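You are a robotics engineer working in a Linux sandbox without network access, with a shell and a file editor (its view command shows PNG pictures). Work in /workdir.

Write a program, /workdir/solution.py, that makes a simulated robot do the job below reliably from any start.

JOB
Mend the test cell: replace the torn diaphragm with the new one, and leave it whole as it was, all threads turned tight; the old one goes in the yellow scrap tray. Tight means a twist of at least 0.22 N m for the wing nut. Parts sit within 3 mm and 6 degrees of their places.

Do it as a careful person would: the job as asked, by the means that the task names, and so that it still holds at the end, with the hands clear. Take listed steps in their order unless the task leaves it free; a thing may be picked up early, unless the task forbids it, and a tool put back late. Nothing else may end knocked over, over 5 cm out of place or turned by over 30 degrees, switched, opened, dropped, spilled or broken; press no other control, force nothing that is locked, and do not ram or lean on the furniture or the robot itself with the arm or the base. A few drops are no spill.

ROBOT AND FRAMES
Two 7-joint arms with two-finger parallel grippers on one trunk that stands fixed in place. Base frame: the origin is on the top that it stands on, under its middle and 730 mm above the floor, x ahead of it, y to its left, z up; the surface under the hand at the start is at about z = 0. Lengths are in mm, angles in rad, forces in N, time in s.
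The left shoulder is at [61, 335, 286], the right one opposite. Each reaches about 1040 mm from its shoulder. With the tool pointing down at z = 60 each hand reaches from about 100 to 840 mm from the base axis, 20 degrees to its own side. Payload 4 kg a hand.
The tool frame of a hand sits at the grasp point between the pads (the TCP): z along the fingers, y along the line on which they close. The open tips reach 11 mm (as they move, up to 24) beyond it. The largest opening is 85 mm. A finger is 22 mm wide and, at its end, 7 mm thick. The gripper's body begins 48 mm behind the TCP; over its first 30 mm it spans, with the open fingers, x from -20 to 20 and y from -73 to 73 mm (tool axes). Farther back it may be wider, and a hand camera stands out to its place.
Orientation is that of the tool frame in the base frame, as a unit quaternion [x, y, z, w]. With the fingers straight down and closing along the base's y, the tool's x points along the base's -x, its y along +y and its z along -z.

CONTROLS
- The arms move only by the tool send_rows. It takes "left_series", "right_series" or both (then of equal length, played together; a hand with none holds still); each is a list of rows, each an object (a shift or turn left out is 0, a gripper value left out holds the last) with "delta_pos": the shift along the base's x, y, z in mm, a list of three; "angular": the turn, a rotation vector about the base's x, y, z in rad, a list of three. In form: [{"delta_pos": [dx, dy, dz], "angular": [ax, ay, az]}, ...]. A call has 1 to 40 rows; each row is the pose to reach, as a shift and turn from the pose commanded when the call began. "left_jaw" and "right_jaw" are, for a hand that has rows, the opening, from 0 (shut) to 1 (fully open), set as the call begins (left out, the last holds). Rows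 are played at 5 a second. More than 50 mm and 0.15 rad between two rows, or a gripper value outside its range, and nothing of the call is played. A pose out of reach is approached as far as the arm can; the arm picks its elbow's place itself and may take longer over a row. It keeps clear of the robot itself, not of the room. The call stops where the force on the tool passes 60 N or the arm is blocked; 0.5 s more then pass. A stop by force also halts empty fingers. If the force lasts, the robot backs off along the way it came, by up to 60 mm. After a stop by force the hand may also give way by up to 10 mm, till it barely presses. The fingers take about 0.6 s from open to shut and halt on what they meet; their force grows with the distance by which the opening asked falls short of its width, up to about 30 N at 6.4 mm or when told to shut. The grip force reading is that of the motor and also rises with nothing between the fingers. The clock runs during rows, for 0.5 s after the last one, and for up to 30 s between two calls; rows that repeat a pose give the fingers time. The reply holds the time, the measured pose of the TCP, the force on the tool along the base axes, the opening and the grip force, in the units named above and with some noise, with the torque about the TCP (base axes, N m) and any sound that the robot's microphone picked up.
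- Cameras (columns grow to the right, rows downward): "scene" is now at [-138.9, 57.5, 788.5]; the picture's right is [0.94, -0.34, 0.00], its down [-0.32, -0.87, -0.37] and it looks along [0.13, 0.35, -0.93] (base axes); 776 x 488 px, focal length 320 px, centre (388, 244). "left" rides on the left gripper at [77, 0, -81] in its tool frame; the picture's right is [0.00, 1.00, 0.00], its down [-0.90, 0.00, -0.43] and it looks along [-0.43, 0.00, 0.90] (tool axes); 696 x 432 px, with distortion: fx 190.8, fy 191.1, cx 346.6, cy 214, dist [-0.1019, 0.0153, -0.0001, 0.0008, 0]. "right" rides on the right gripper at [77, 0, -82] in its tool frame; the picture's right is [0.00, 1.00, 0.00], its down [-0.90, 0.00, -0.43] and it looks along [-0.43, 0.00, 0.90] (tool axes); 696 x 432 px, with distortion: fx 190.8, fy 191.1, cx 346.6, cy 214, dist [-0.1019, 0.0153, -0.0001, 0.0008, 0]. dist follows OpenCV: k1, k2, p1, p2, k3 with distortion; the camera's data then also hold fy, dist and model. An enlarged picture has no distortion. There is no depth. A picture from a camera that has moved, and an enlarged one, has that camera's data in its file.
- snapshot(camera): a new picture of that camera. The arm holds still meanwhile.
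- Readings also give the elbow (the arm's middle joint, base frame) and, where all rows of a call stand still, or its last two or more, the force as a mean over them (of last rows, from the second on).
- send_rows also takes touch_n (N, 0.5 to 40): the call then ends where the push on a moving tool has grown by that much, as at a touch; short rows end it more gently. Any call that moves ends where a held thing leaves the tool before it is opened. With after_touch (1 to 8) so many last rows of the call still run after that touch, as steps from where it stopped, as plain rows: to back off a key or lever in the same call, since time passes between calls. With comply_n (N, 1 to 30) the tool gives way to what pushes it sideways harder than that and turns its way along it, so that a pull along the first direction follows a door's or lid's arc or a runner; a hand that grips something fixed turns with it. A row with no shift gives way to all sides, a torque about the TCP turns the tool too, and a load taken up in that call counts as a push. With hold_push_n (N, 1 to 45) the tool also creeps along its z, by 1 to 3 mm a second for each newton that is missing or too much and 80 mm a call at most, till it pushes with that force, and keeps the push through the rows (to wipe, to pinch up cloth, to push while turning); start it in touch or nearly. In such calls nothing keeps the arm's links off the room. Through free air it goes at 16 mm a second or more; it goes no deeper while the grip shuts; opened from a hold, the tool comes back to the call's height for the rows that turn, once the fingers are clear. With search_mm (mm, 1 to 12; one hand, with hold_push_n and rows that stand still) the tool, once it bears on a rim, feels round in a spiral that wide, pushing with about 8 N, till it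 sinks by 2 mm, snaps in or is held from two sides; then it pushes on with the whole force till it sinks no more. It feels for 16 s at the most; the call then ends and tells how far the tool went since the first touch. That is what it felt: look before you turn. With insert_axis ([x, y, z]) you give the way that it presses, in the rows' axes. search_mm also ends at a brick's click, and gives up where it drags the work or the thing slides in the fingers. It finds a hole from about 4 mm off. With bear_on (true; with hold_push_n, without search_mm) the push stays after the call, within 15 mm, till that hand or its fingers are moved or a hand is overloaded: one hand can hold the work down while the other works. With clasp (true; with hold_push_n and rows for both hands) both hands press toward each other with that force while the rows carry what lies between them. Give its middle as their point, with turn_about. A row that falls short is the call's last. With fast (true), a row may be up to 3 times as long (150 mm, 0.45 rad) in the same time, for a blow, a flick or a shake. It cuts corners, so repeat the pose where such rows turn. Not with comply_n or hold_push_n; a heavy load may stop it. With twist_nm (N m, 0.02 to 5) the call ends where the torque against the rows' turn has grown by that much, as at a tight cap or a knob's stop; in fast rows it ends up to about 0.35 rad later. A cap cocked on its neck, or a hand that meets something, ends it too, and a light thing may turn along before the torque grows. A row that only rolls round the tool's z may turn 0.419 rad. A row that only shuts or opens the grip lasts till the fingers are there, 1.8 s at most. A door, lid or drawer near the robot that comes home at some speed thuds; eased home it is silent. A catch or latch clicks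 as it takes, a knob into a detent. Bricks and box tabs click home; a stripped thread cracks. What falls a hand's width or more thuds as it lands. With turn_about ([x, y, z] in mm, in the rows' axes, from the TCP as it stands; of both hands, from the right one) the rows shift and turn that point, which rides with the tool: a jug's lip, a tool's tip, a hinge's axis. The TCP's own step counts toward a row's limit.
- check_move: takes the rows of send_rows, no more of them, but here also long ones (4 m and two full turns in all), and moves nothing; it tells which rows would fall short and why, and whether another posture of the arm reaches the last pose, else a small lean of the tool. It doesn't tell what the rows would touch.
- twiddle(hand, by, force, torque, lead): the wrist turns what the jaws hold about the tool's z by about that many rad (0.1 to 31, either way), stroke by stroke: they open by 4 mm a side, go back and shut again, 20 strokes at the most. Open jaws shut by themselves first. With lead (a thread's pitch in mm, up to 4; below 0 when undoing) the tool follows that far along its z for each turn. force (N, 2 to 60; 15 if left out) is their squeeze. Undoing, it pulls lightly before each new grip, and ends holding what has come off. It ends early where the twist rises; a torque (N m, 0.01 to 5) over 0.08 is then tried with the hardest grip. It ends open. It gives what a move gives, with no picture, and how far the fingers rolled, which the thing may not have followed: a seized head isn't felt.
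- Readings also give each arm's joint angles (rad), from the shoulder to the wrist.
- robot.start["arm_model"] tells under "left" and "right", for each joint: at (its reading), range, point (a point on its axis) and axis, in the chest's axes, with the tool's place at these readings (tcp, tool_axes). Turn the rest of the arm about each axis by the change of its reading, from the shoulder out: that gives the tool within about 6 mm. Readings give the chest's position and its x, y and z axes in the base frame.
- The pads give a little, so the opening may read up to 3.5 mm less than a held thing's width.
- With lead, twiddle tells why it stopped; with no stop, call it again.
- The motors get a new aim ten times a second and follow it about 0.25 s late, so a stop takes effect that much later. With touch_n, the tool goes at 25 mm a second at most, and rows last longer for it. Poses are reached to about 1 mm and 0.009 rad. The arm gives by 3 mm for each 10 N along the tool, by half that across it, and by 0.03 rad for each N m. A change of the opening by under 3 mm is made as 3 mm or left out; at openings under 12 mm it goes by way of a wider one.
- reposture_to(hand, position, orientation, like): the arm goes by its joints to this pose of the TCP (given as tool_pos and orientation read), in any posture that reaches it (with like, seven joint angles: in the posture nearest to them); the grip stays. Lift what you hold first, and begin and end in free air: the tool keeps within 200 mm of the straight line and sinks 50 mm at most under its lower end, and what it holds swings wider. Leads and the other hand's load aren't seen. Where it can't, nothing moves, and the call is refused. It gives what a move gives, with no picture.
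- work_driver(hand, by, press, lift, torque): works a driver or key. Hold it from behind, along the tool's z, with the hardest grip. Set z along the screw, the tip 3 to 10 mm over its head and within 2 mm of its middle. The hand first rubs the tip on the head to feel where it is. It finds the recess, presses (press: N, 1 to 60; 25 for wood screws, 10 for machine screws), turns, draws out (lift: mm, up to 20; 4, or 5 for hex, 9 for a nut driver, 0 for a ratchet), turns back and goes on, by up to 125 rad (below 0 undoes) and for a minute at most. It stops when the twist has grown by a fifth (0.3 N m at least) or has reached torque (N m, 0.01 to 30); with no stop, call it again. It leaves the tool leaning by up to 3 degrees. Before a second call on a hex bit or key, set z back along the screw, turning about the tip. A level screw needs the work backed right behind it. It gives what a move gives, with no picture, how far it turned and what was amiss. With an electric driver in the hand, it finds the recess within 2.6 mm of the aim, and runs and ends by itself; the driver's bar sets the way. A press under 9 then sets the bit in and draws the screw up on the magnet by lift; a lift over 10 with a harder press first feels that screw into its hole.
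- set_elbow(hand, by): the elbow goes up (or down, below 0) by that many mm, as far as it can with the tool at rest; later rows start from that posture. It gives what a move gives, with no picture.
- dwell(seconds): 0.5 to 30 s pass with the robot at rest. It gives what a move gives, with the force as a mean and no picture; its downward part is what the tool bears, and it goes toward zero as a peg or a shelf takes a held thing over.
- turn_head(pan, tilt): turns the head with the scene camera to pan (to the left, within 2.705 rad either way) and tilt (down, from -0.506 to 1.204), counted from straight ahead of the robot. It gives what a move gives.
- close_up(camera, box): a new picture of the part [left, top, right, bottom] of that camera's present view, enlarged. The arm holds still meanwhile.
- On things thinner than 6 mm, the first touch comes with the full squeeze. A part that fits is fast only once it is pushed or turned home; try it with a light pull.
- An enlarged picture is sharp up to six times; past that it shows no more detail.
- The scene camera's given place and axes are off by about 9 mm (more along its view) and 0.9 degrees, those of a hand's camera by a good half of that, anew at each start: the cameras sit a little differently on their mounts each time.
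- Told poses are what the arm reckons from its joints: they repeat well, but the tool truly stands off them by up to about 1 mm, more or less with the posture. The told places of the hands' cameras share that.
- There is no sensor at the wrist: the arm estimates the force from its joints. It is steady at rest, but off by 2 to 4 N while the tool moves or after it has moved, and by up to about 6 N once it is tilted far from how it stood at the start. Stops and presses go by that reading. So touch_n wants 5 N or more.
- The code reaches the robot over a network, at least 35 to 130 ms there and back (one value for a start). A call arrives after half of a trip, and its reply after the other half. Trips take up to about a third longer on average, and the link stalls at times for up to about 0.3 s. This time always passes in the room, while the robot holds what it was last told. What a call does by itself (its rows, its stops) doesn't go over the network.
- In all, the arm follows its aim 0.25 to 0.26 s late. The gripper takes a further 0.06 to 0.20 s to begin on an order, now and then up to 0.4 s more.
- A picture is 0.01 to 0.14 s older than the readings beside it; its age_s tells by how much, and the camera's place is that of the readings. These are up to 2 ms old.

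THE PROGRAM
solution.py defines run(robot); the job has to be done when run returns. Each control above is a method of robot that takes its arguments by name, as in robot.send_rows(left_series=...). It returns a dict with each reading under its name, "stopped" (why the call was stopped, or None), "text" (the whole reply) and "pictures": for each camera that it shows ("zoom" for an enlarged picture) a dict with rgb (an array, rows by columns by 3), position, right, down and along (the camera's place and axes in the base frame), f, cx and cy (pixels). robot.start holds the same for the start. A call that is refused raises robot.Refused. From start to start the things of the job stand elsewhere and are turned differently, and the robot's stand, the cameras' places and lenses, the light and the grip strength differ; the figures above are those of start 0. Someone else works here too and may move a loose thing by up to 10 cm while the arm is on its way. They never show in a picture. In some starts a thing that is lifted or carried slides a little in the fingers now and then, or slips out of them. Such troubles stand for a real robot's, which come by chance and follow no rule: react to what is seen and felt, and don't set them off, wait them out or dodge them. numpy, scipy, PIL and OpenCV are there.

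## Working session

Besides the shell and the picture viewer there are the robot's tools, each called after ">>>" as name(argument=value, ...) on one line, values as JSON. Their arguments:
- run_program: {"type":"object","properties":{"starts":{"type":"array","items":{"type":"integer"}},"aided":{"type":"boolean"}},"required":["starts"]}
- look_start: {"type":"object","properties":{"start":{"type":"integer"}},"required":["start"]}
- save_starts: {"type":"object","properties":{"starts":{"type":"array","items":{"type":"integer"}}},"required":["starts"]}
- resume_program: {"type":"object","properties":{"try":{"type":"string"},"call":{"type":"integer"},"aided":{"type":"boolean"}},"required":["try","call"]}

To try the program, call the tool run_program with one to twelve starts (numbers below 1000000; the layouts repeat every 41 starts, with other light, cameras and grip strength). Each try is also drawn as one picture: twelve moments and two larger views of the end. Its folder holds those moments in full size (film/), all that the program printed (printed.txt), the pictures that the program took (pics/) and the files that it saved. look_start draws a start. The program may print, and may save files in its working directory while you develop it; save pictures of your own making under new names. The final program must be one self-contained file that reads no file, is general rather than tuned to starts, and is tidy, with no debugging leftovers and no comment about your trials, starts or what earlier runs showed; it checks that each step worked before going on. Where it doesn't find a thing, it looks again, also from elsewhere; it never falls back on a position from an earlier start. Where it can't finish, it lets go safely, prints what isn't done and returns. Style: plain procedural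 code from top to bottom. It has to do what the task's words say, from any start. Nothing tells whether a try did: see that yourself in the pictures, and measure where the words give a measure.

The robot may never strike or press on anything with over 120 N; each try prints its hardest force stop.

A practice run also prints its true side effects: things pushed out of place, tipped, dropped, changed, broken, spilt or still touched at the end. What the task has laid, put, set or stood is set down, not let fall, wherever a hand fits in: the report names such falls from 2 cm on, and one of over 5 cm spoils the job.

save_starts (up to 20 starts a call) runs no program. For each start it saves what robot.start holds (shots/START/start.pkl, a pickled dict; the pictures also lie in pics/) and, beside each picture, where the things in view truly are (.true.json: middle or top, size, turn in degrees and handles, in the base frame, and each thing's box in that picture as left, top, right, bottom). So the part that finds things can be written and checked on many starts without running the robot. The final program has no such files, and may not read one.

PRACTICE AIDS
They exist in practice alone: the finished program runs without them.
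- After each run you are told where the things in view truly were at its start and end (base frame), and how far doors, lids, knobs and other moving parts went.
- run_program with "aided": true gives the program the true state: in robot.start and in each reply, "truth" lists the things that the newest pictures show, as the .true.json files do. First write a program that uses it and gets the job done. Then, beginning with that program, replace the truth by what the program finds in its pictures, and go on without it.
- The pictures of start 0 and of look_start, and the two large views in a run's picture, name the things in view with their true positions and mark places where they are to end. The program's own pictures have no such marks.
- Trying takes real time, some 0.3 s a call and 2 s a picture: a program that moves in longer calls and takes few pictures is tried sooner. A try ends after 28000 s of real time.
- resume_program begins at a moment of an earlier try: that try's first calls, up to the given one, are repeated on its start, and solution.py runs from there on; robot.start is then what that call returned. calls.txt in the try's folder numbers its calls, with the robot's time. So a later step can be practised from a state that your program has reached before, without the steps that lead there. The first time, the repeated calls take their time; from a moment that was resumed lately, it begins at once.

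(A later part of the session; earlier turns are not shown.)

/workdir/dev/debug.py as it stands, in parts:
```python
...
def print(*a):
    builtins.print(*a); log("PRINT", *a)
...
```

View /workdir/pics/m1.png

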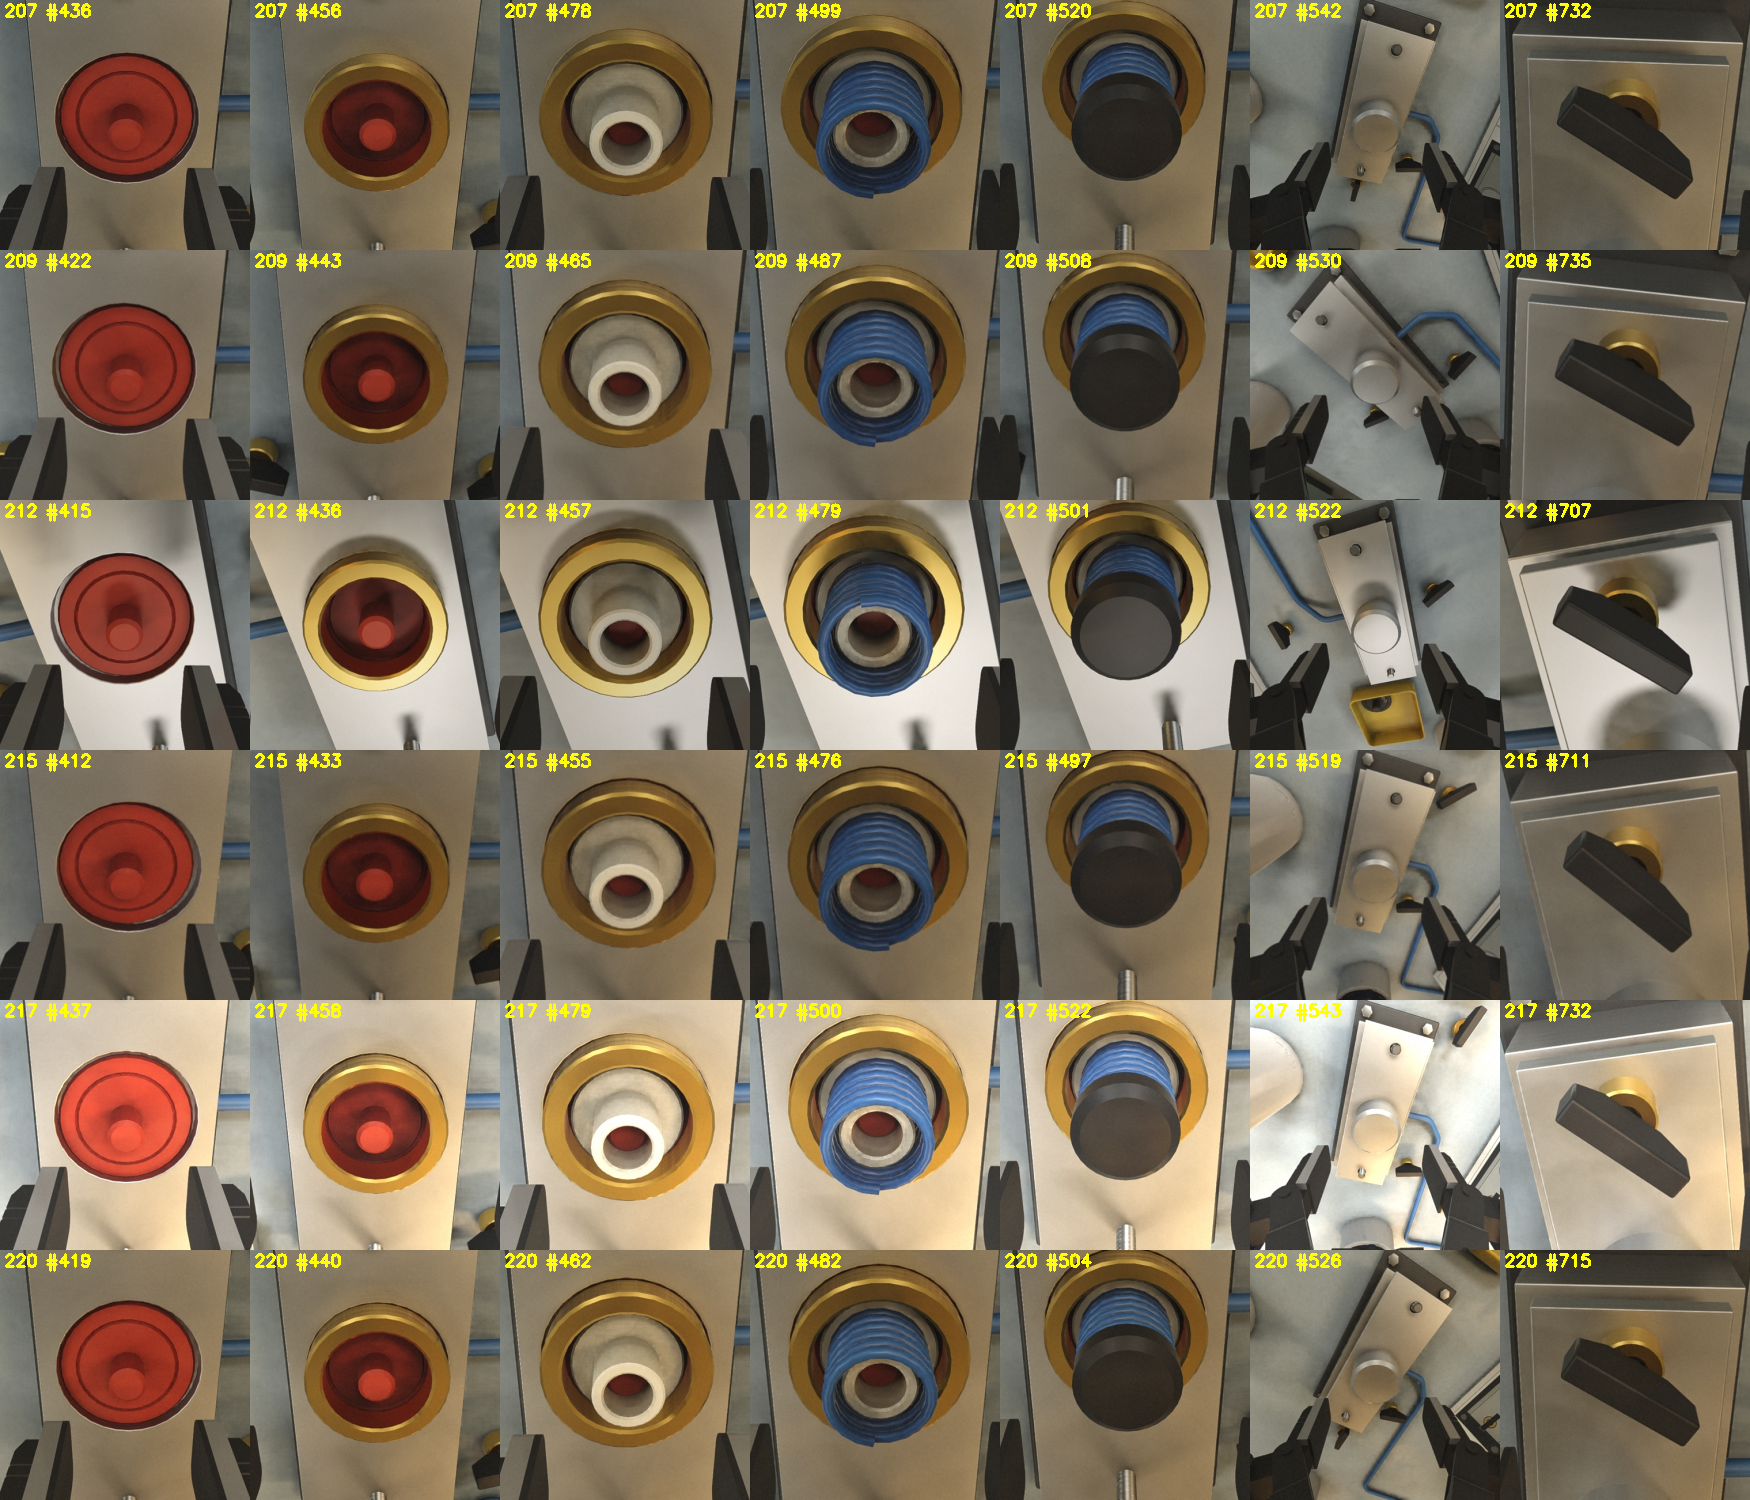

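View /workdir/pics/m2.png

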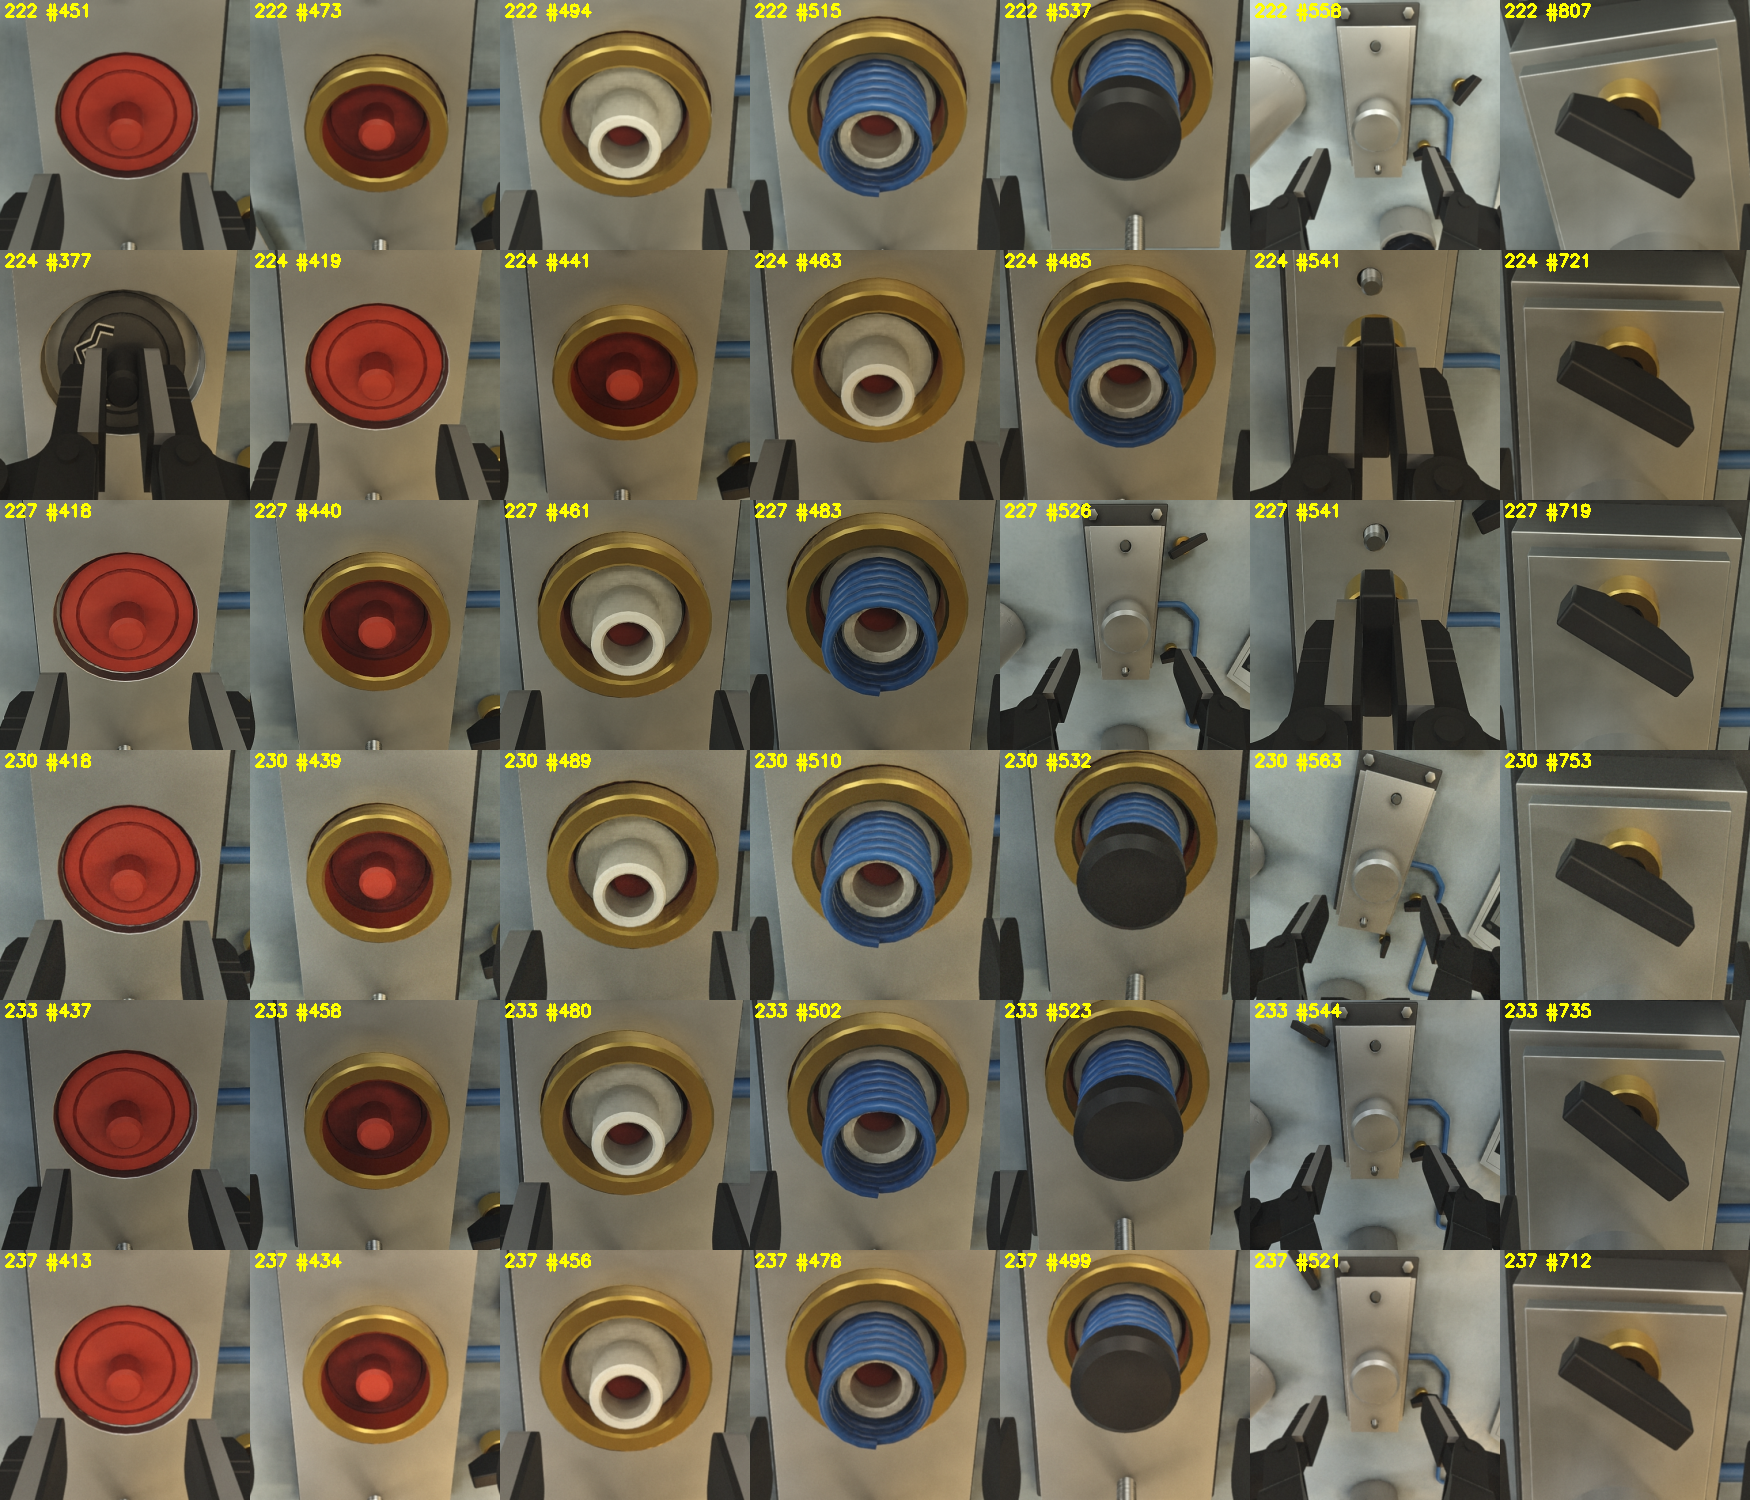

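View /workdir/pics/m3.png

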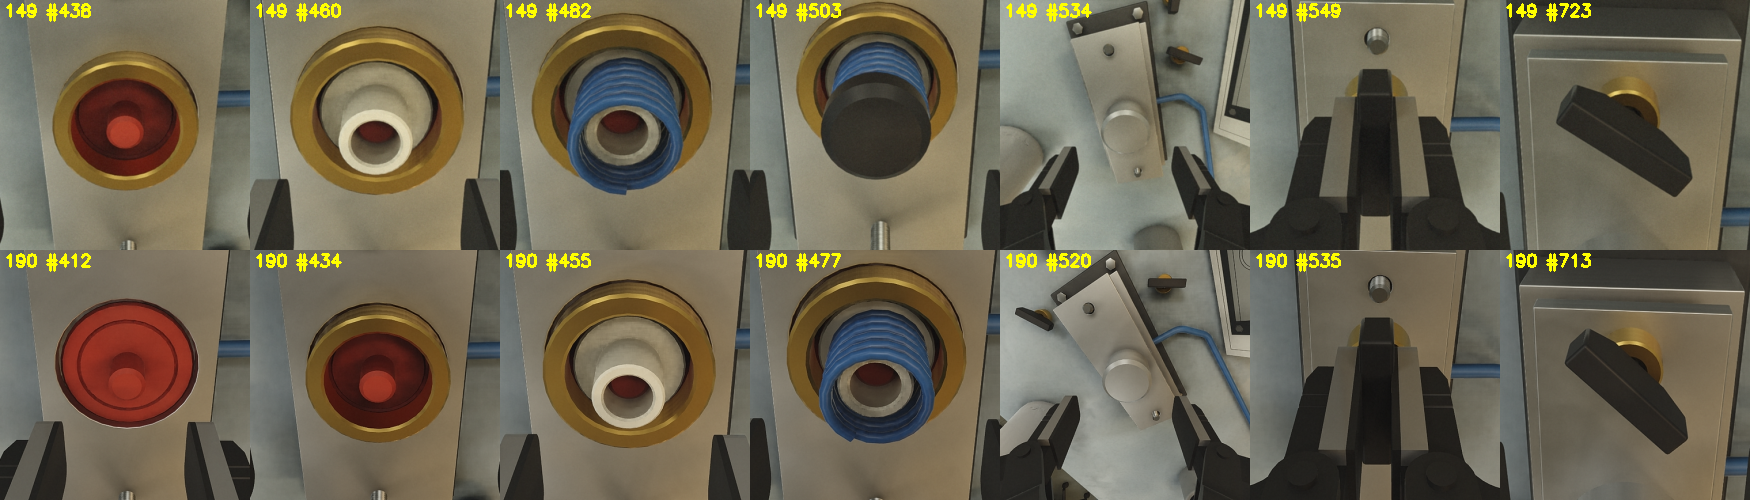

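```bash
cd /workdir; cat dev/zs.py; python3 dev/zs.py 045_start224:500:530 045_start227:498:528 044_start190:492:522; cp pics/m.png pics/m1.png; head -5 runs/045_start222/calls.txt; for s in 207 209 212 215 217 220 222 224 227 230 233 237; do echo $s dwell $(grep -c dwell runs/045_start$s/calls.txt); done; for s in 149 190; do echo $s dwell $(grep -c dwell runs/044_start$s/calls.txt); done
```

```text
"""zs.py rundir:from:to ... : one row of pictures each"""
import sys,glob,re,cv2,numpy as np
rows=[]
for a in sys.argv[1:]:
    d,lo,hi=a.split(':'); ims=[]
    for p in sorted(glob.glob('/workdir/runs/%s/pics/*.png'%d),key=lambda p:int(re.findall(r'/(\d+)_[a-z]+\.png',p)[0])):
        n=int(re.findall(r'/(\d+)_[a-z]+\.png',p)[0])
        if int(lo)<=n<=int(hi):
            im=cv2.imread(p); h,w=im.shape[:2]; im=cv2.resize(im[:,(w-h)//2:(w+h)//2] if w>h else im,(200,200),interpolation=cv2.INTER_AREA)
            cv2.putText(im,'%s #%d'%(d[9:],n),(4,16),0,0.5,(0,255,255),2); ims.append(im)
    for i in range(0,len(ims),9):
        r=ims[i:i+9]; rows.append(np.hstack(r+[np.zeros((200,200,3),np.uint8)]*(9-len(r))))
cv2.imwrite('/workdir/pics/m.png',np.vstack(rows))
1 15.6 s send_rows
2 18.6 s send_rows
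3 18.7 s check_move
4 21.3 s send_rows
5 23.6 s send_rows
207 dwell 1
209 dwell 1
212 dwell 1
215 dwell 1
217 dwell 1
220 dwell 1
222 dwell 1
224 dwell 1
227 dwell 1
230 dwell 1
233 dwell 1
237 dwell 1
149 dwell 1
190 dwell 1
```

View /workdir/pics/m1.png

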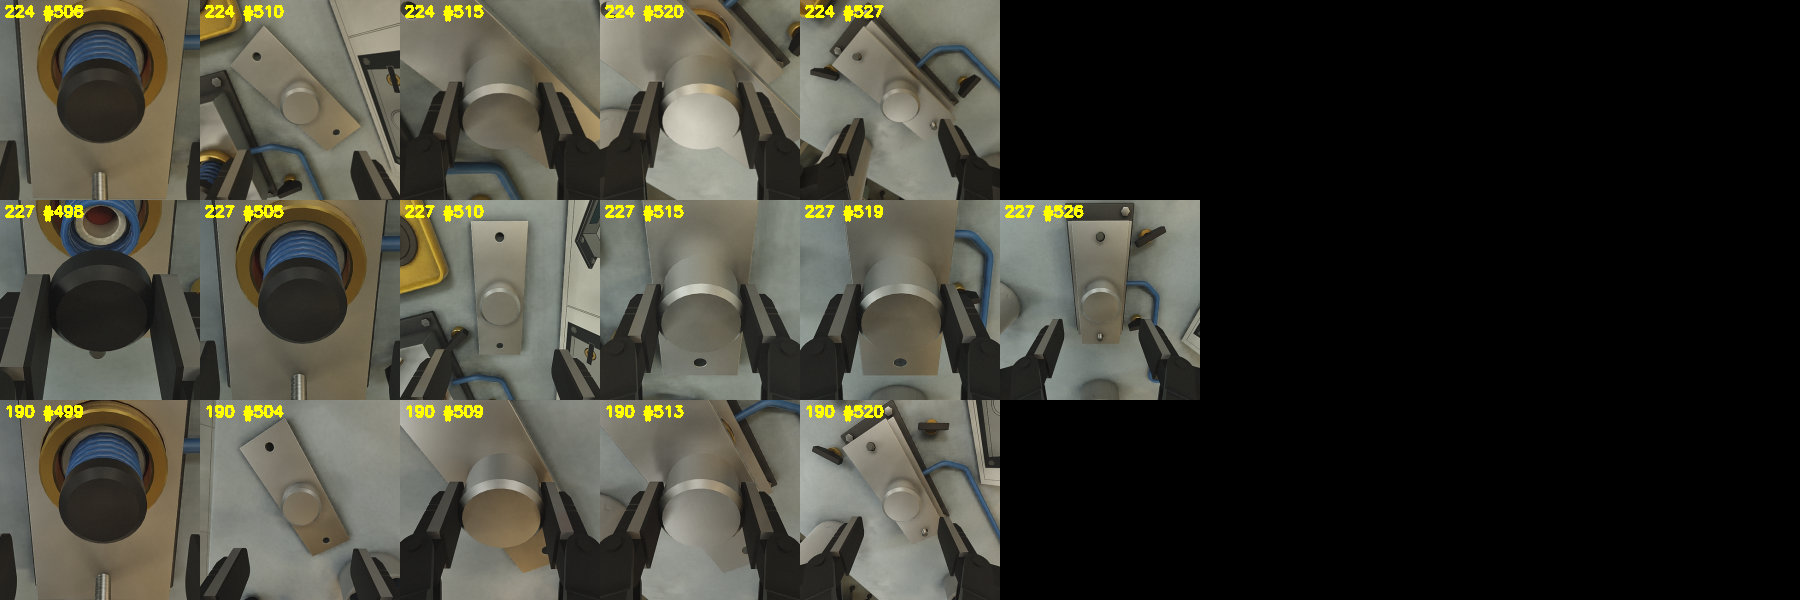

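```bash
cd /workdir; python3 dev/zs.py 045_start222:255:430 045_start222:560:810; cp pics/m.png pics/m1.png; python3 dev/zs.py 045_start217:280:340 045_start230:440:490 045_start230:533:565 044_start149:504:535; cp pics/m.png pics/m2.png;  python3 dev/zs.py 045_start207:265:420 045_start233:265:420; cp pics/m.png pics/m3.png
```

```text
(no output)
```

View /workdir/pics/m1.png

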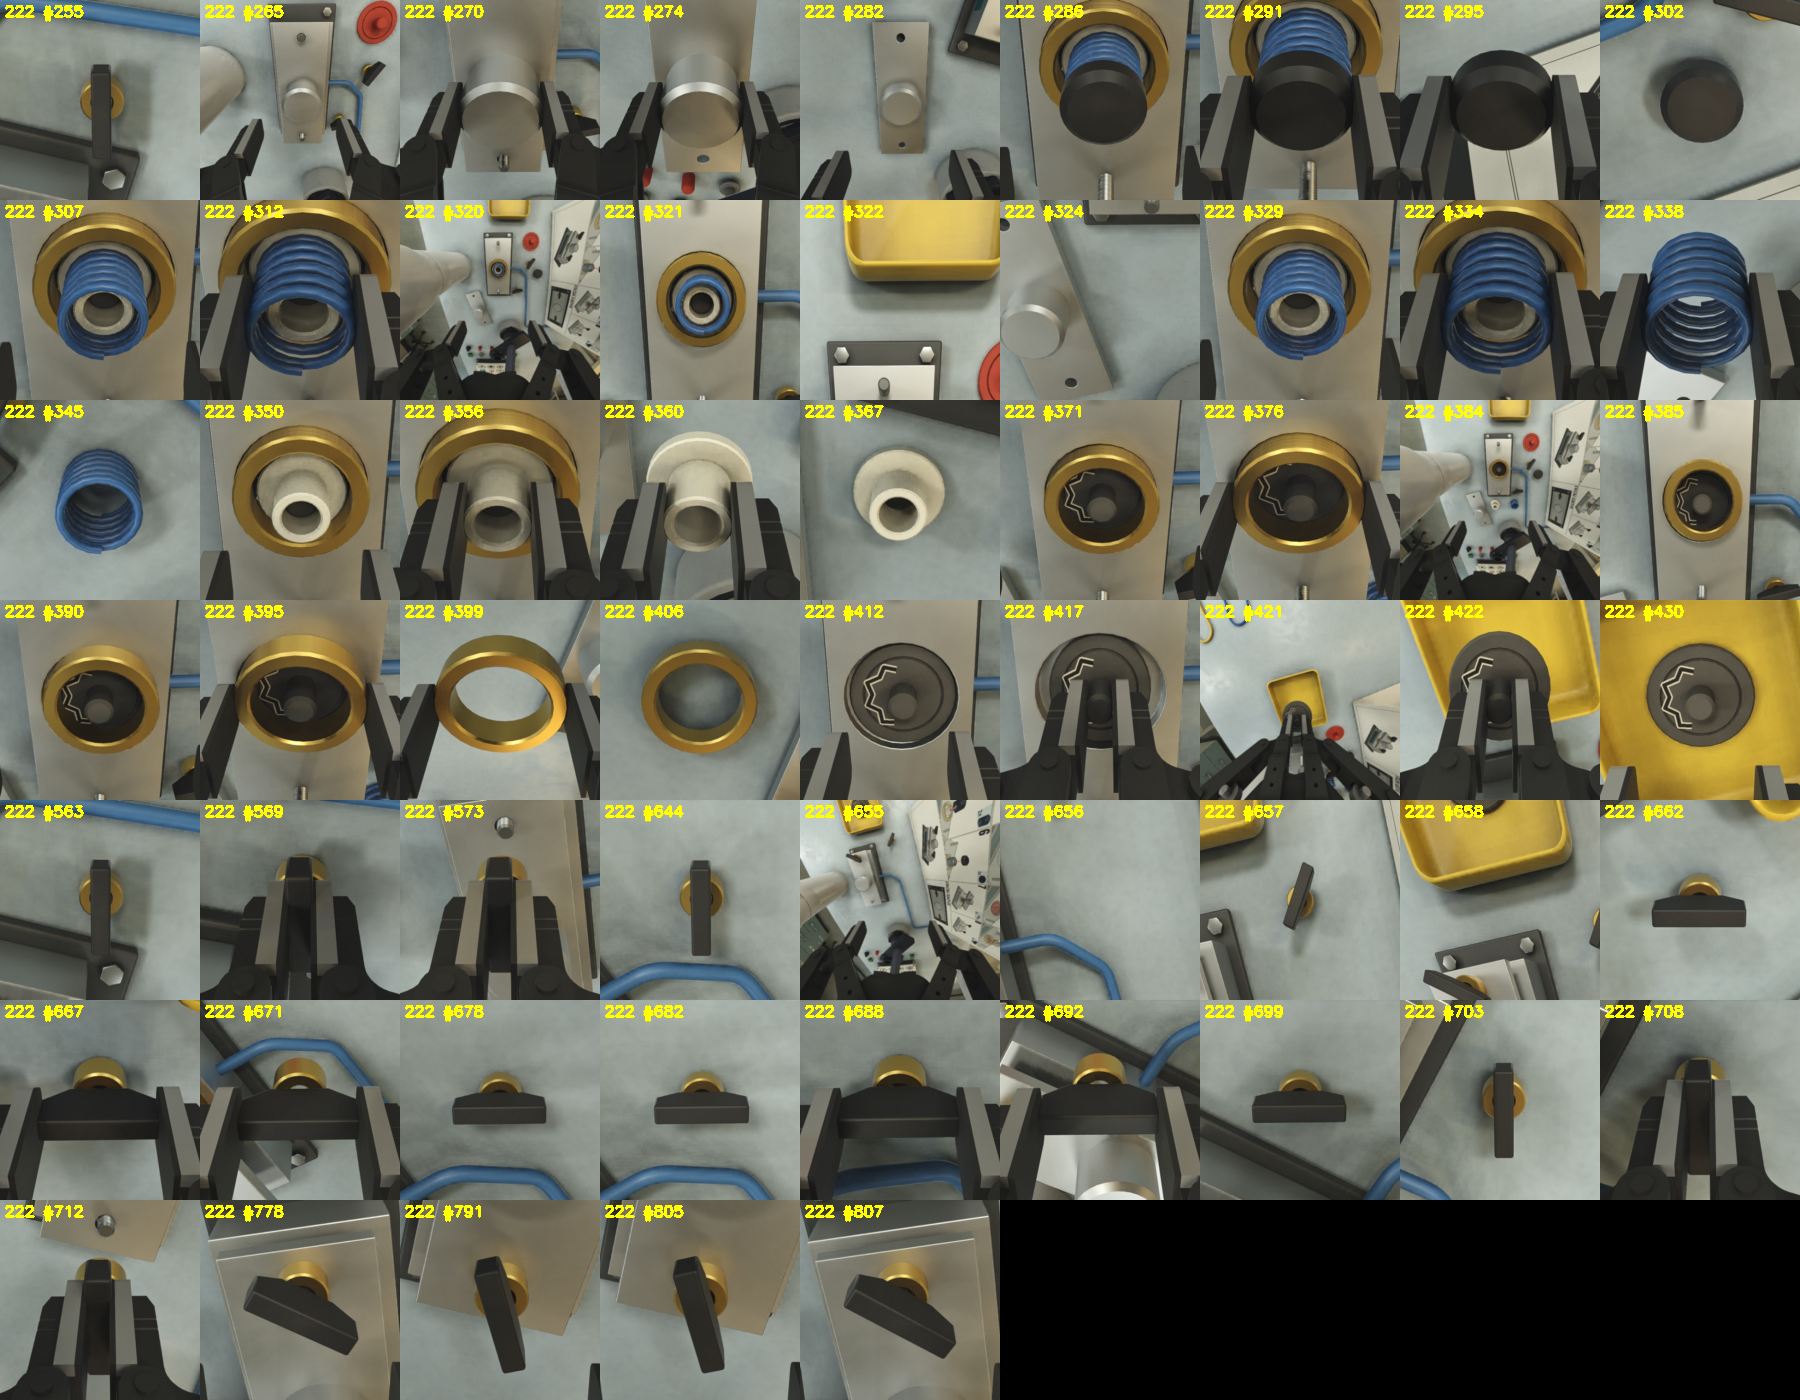

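View /workdir/pics/m2.png

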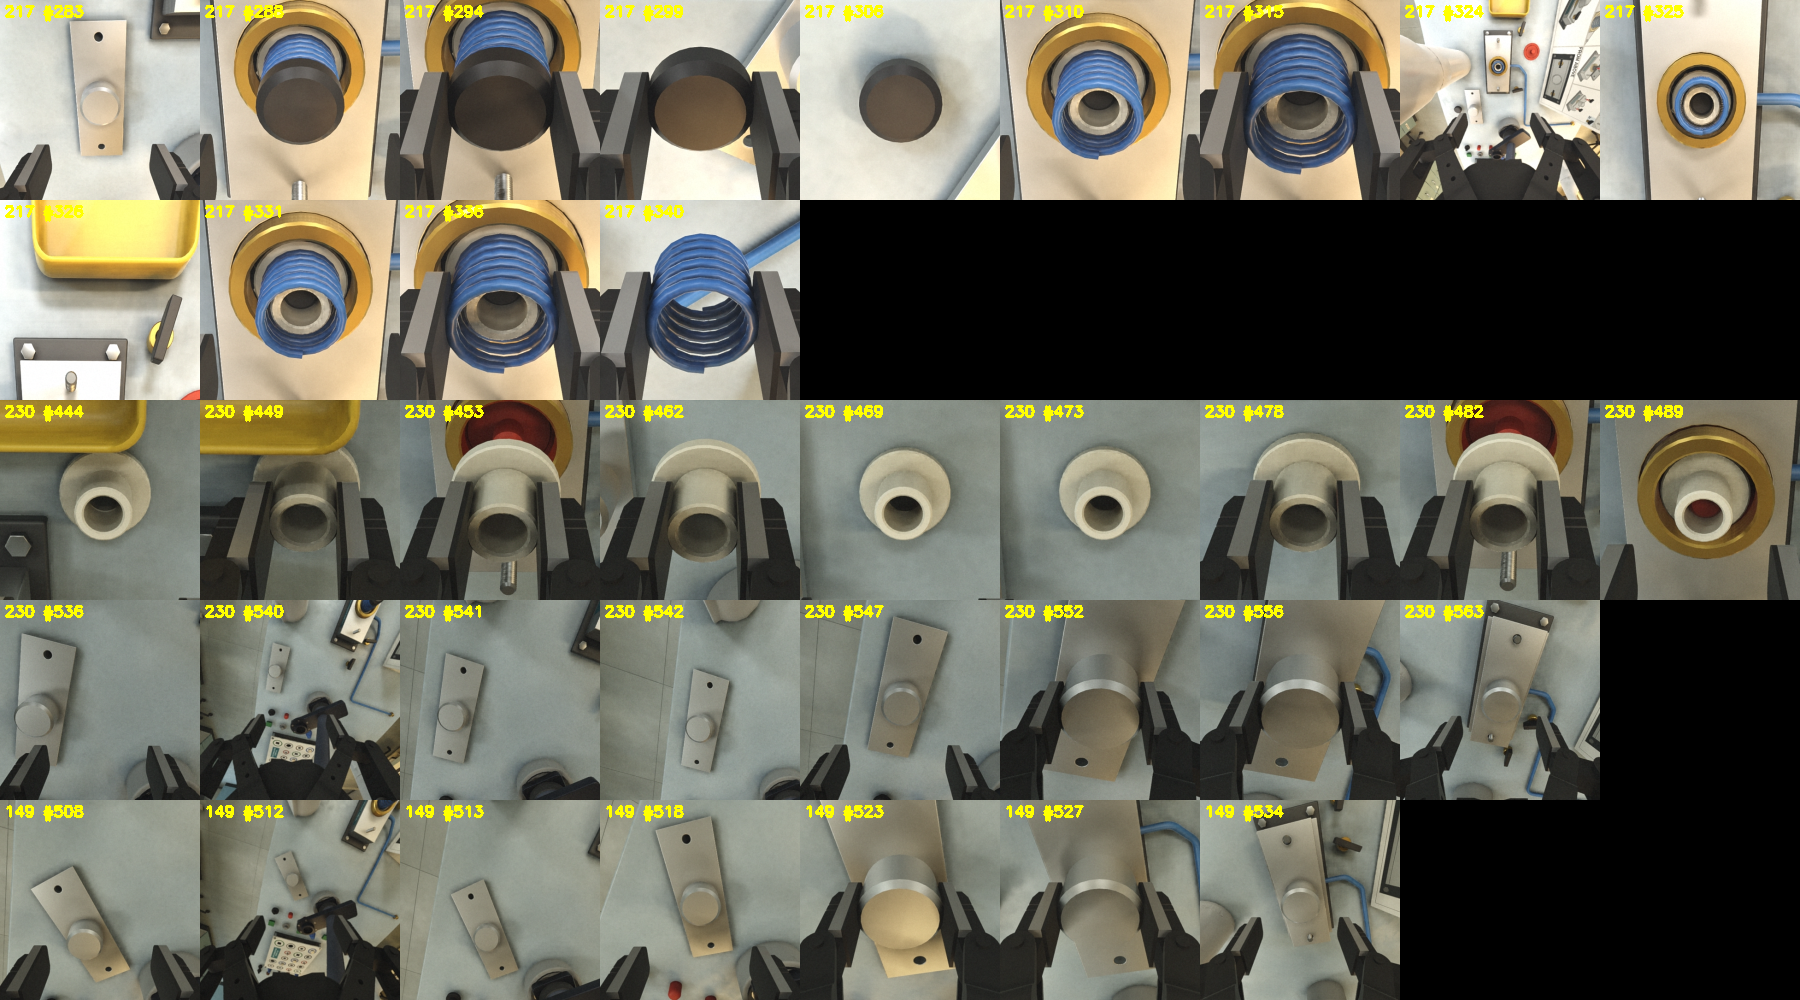

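View /workdir/pics/m3.png

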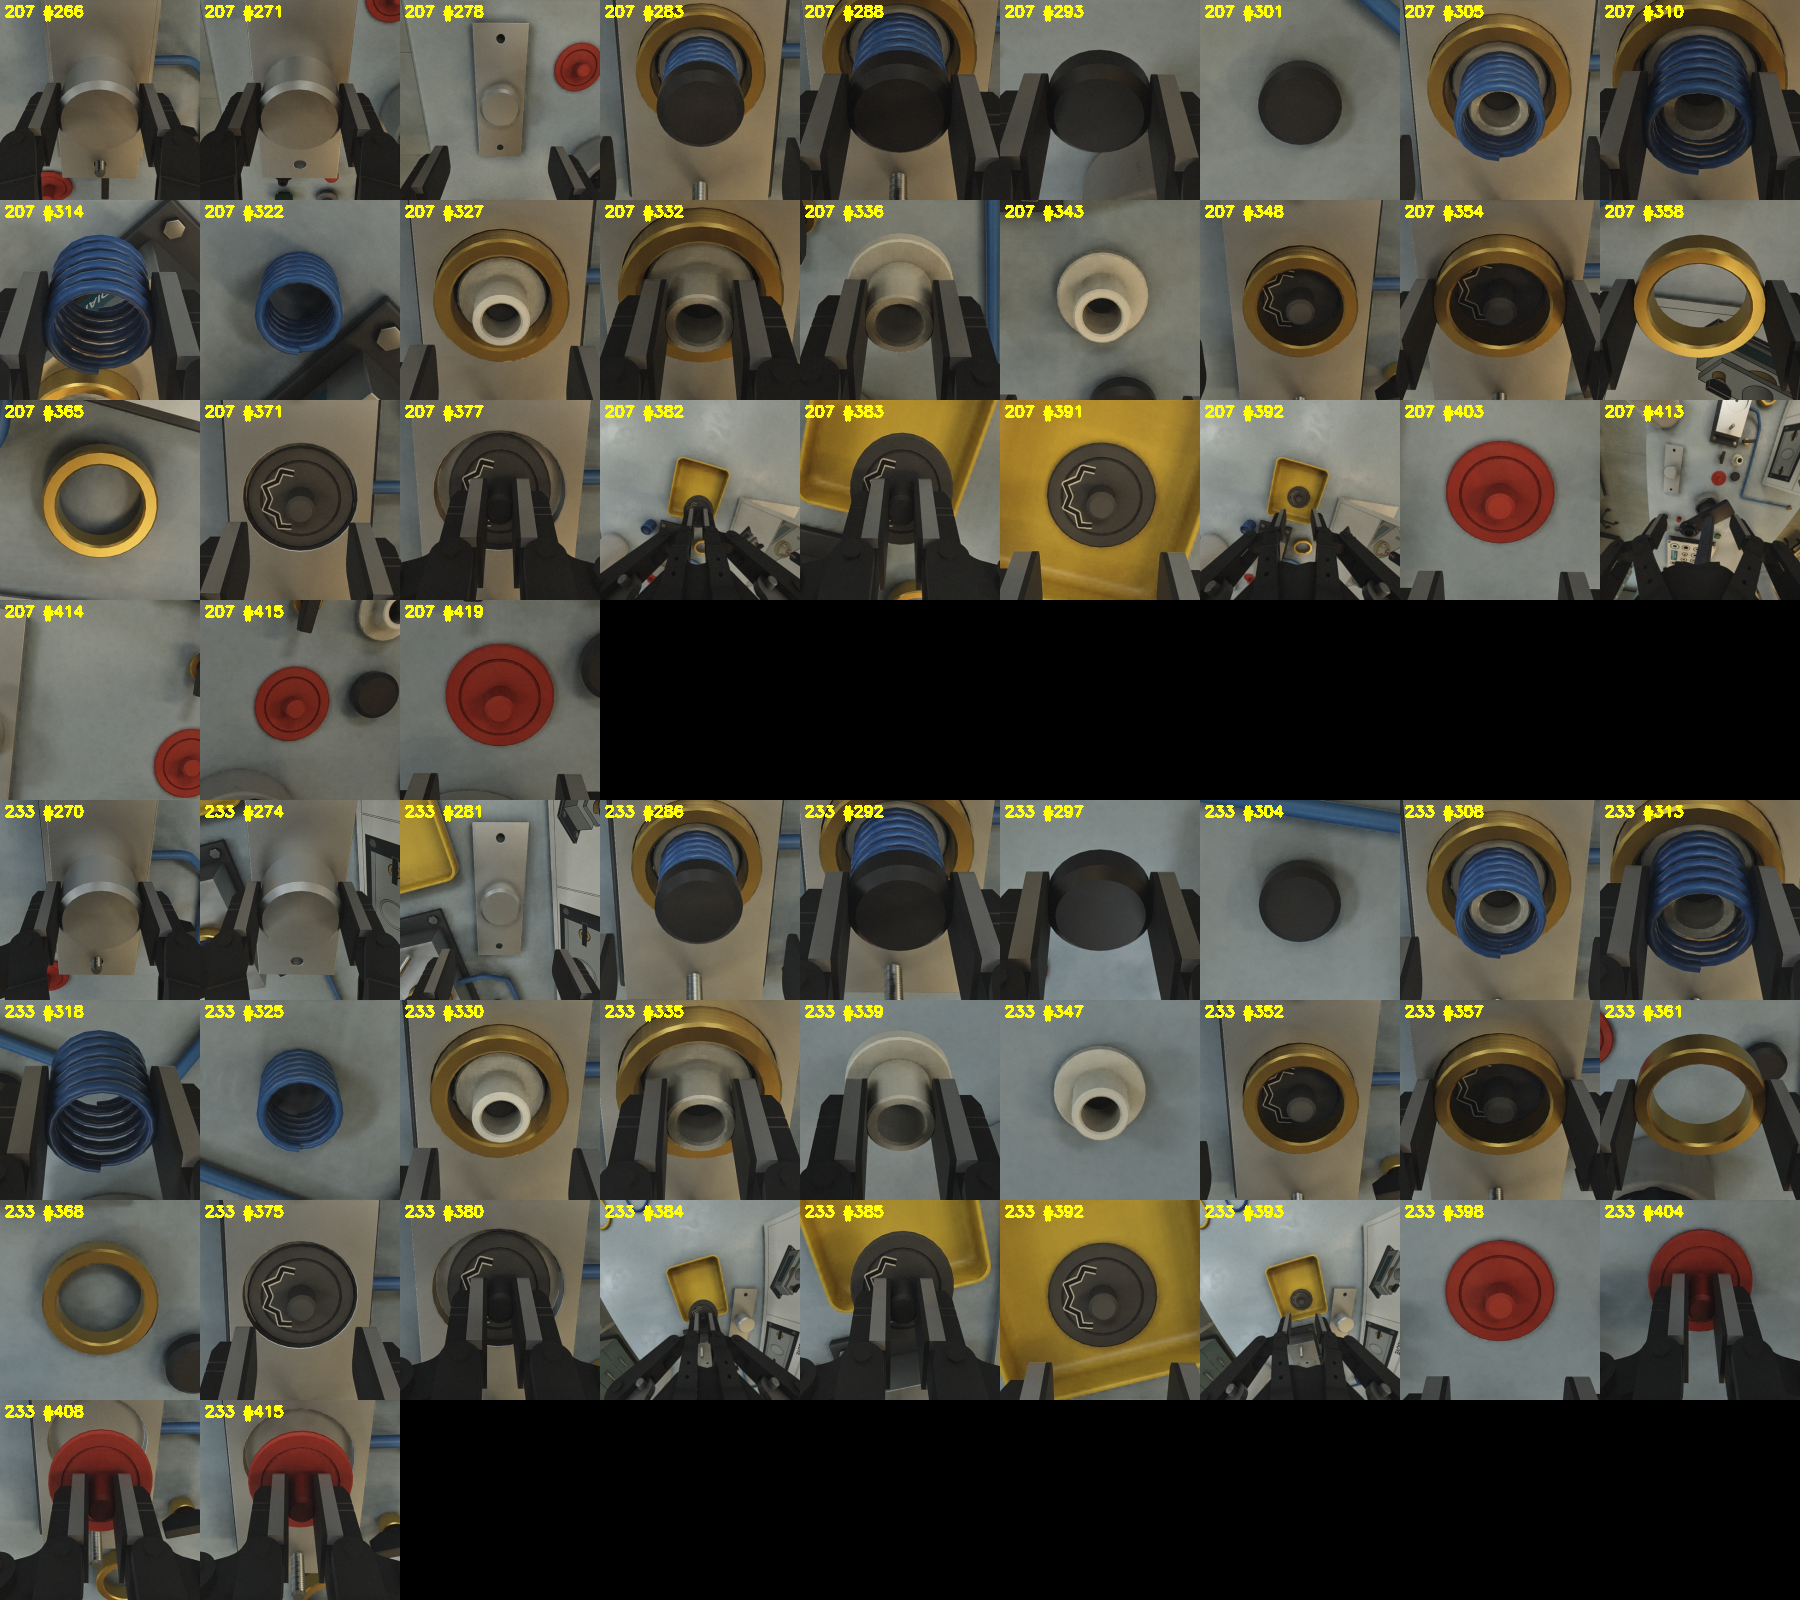

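```bash
cd /workdir; python3 - <<'PY'
import glob,json,collections
g=collections.defaultdict(list)
for s in range(41):
    fs=glob.glob(f'shots/{s}/**/*.true.json',recursive=True)
    c=None
    for f in fs:
        j=json.load(open(f)); T=j if isinstance(j,list) else j.get('things',j.get('truth',[]))
        for t in T:
            if t.get('name')=='cell cover': c=tuple(t.get('centre') or t.get('middle'))[:2]
    g[c].append(s)
for k,v in g.items(): print(k,v)
print(sorted({s%41 for s in [149,190,207,209,212,215,217,220,222,224,227,230,233,237,42,46,54,30,76]}))
PY
cmp solution.py dev/solution_clean_043.py && echo same
```

```text
(85.0, 156.0) [0]
(226.0, 226.0) [1, 2, 5, 8, 9, 11, 13, 14, 15, 18, 19, 21, 22, 24, 25, 28, 31, 32, 33, 34]
(156.0, 156.0) [3, 4, 6, 20, 29, 30, 37]
(339.0, -481.0) [7, 16, 39]
(156.0, 226.0) [10, 12, 17, 23, 27, 38, 40]
None [26]
(191.0, 262.0) [35, 36]
[1, 2, 4, 5, 7, 10, 12, 13, 15, 17, 19, 22, 25, 26, 28, 30, 32, 35]
same
```

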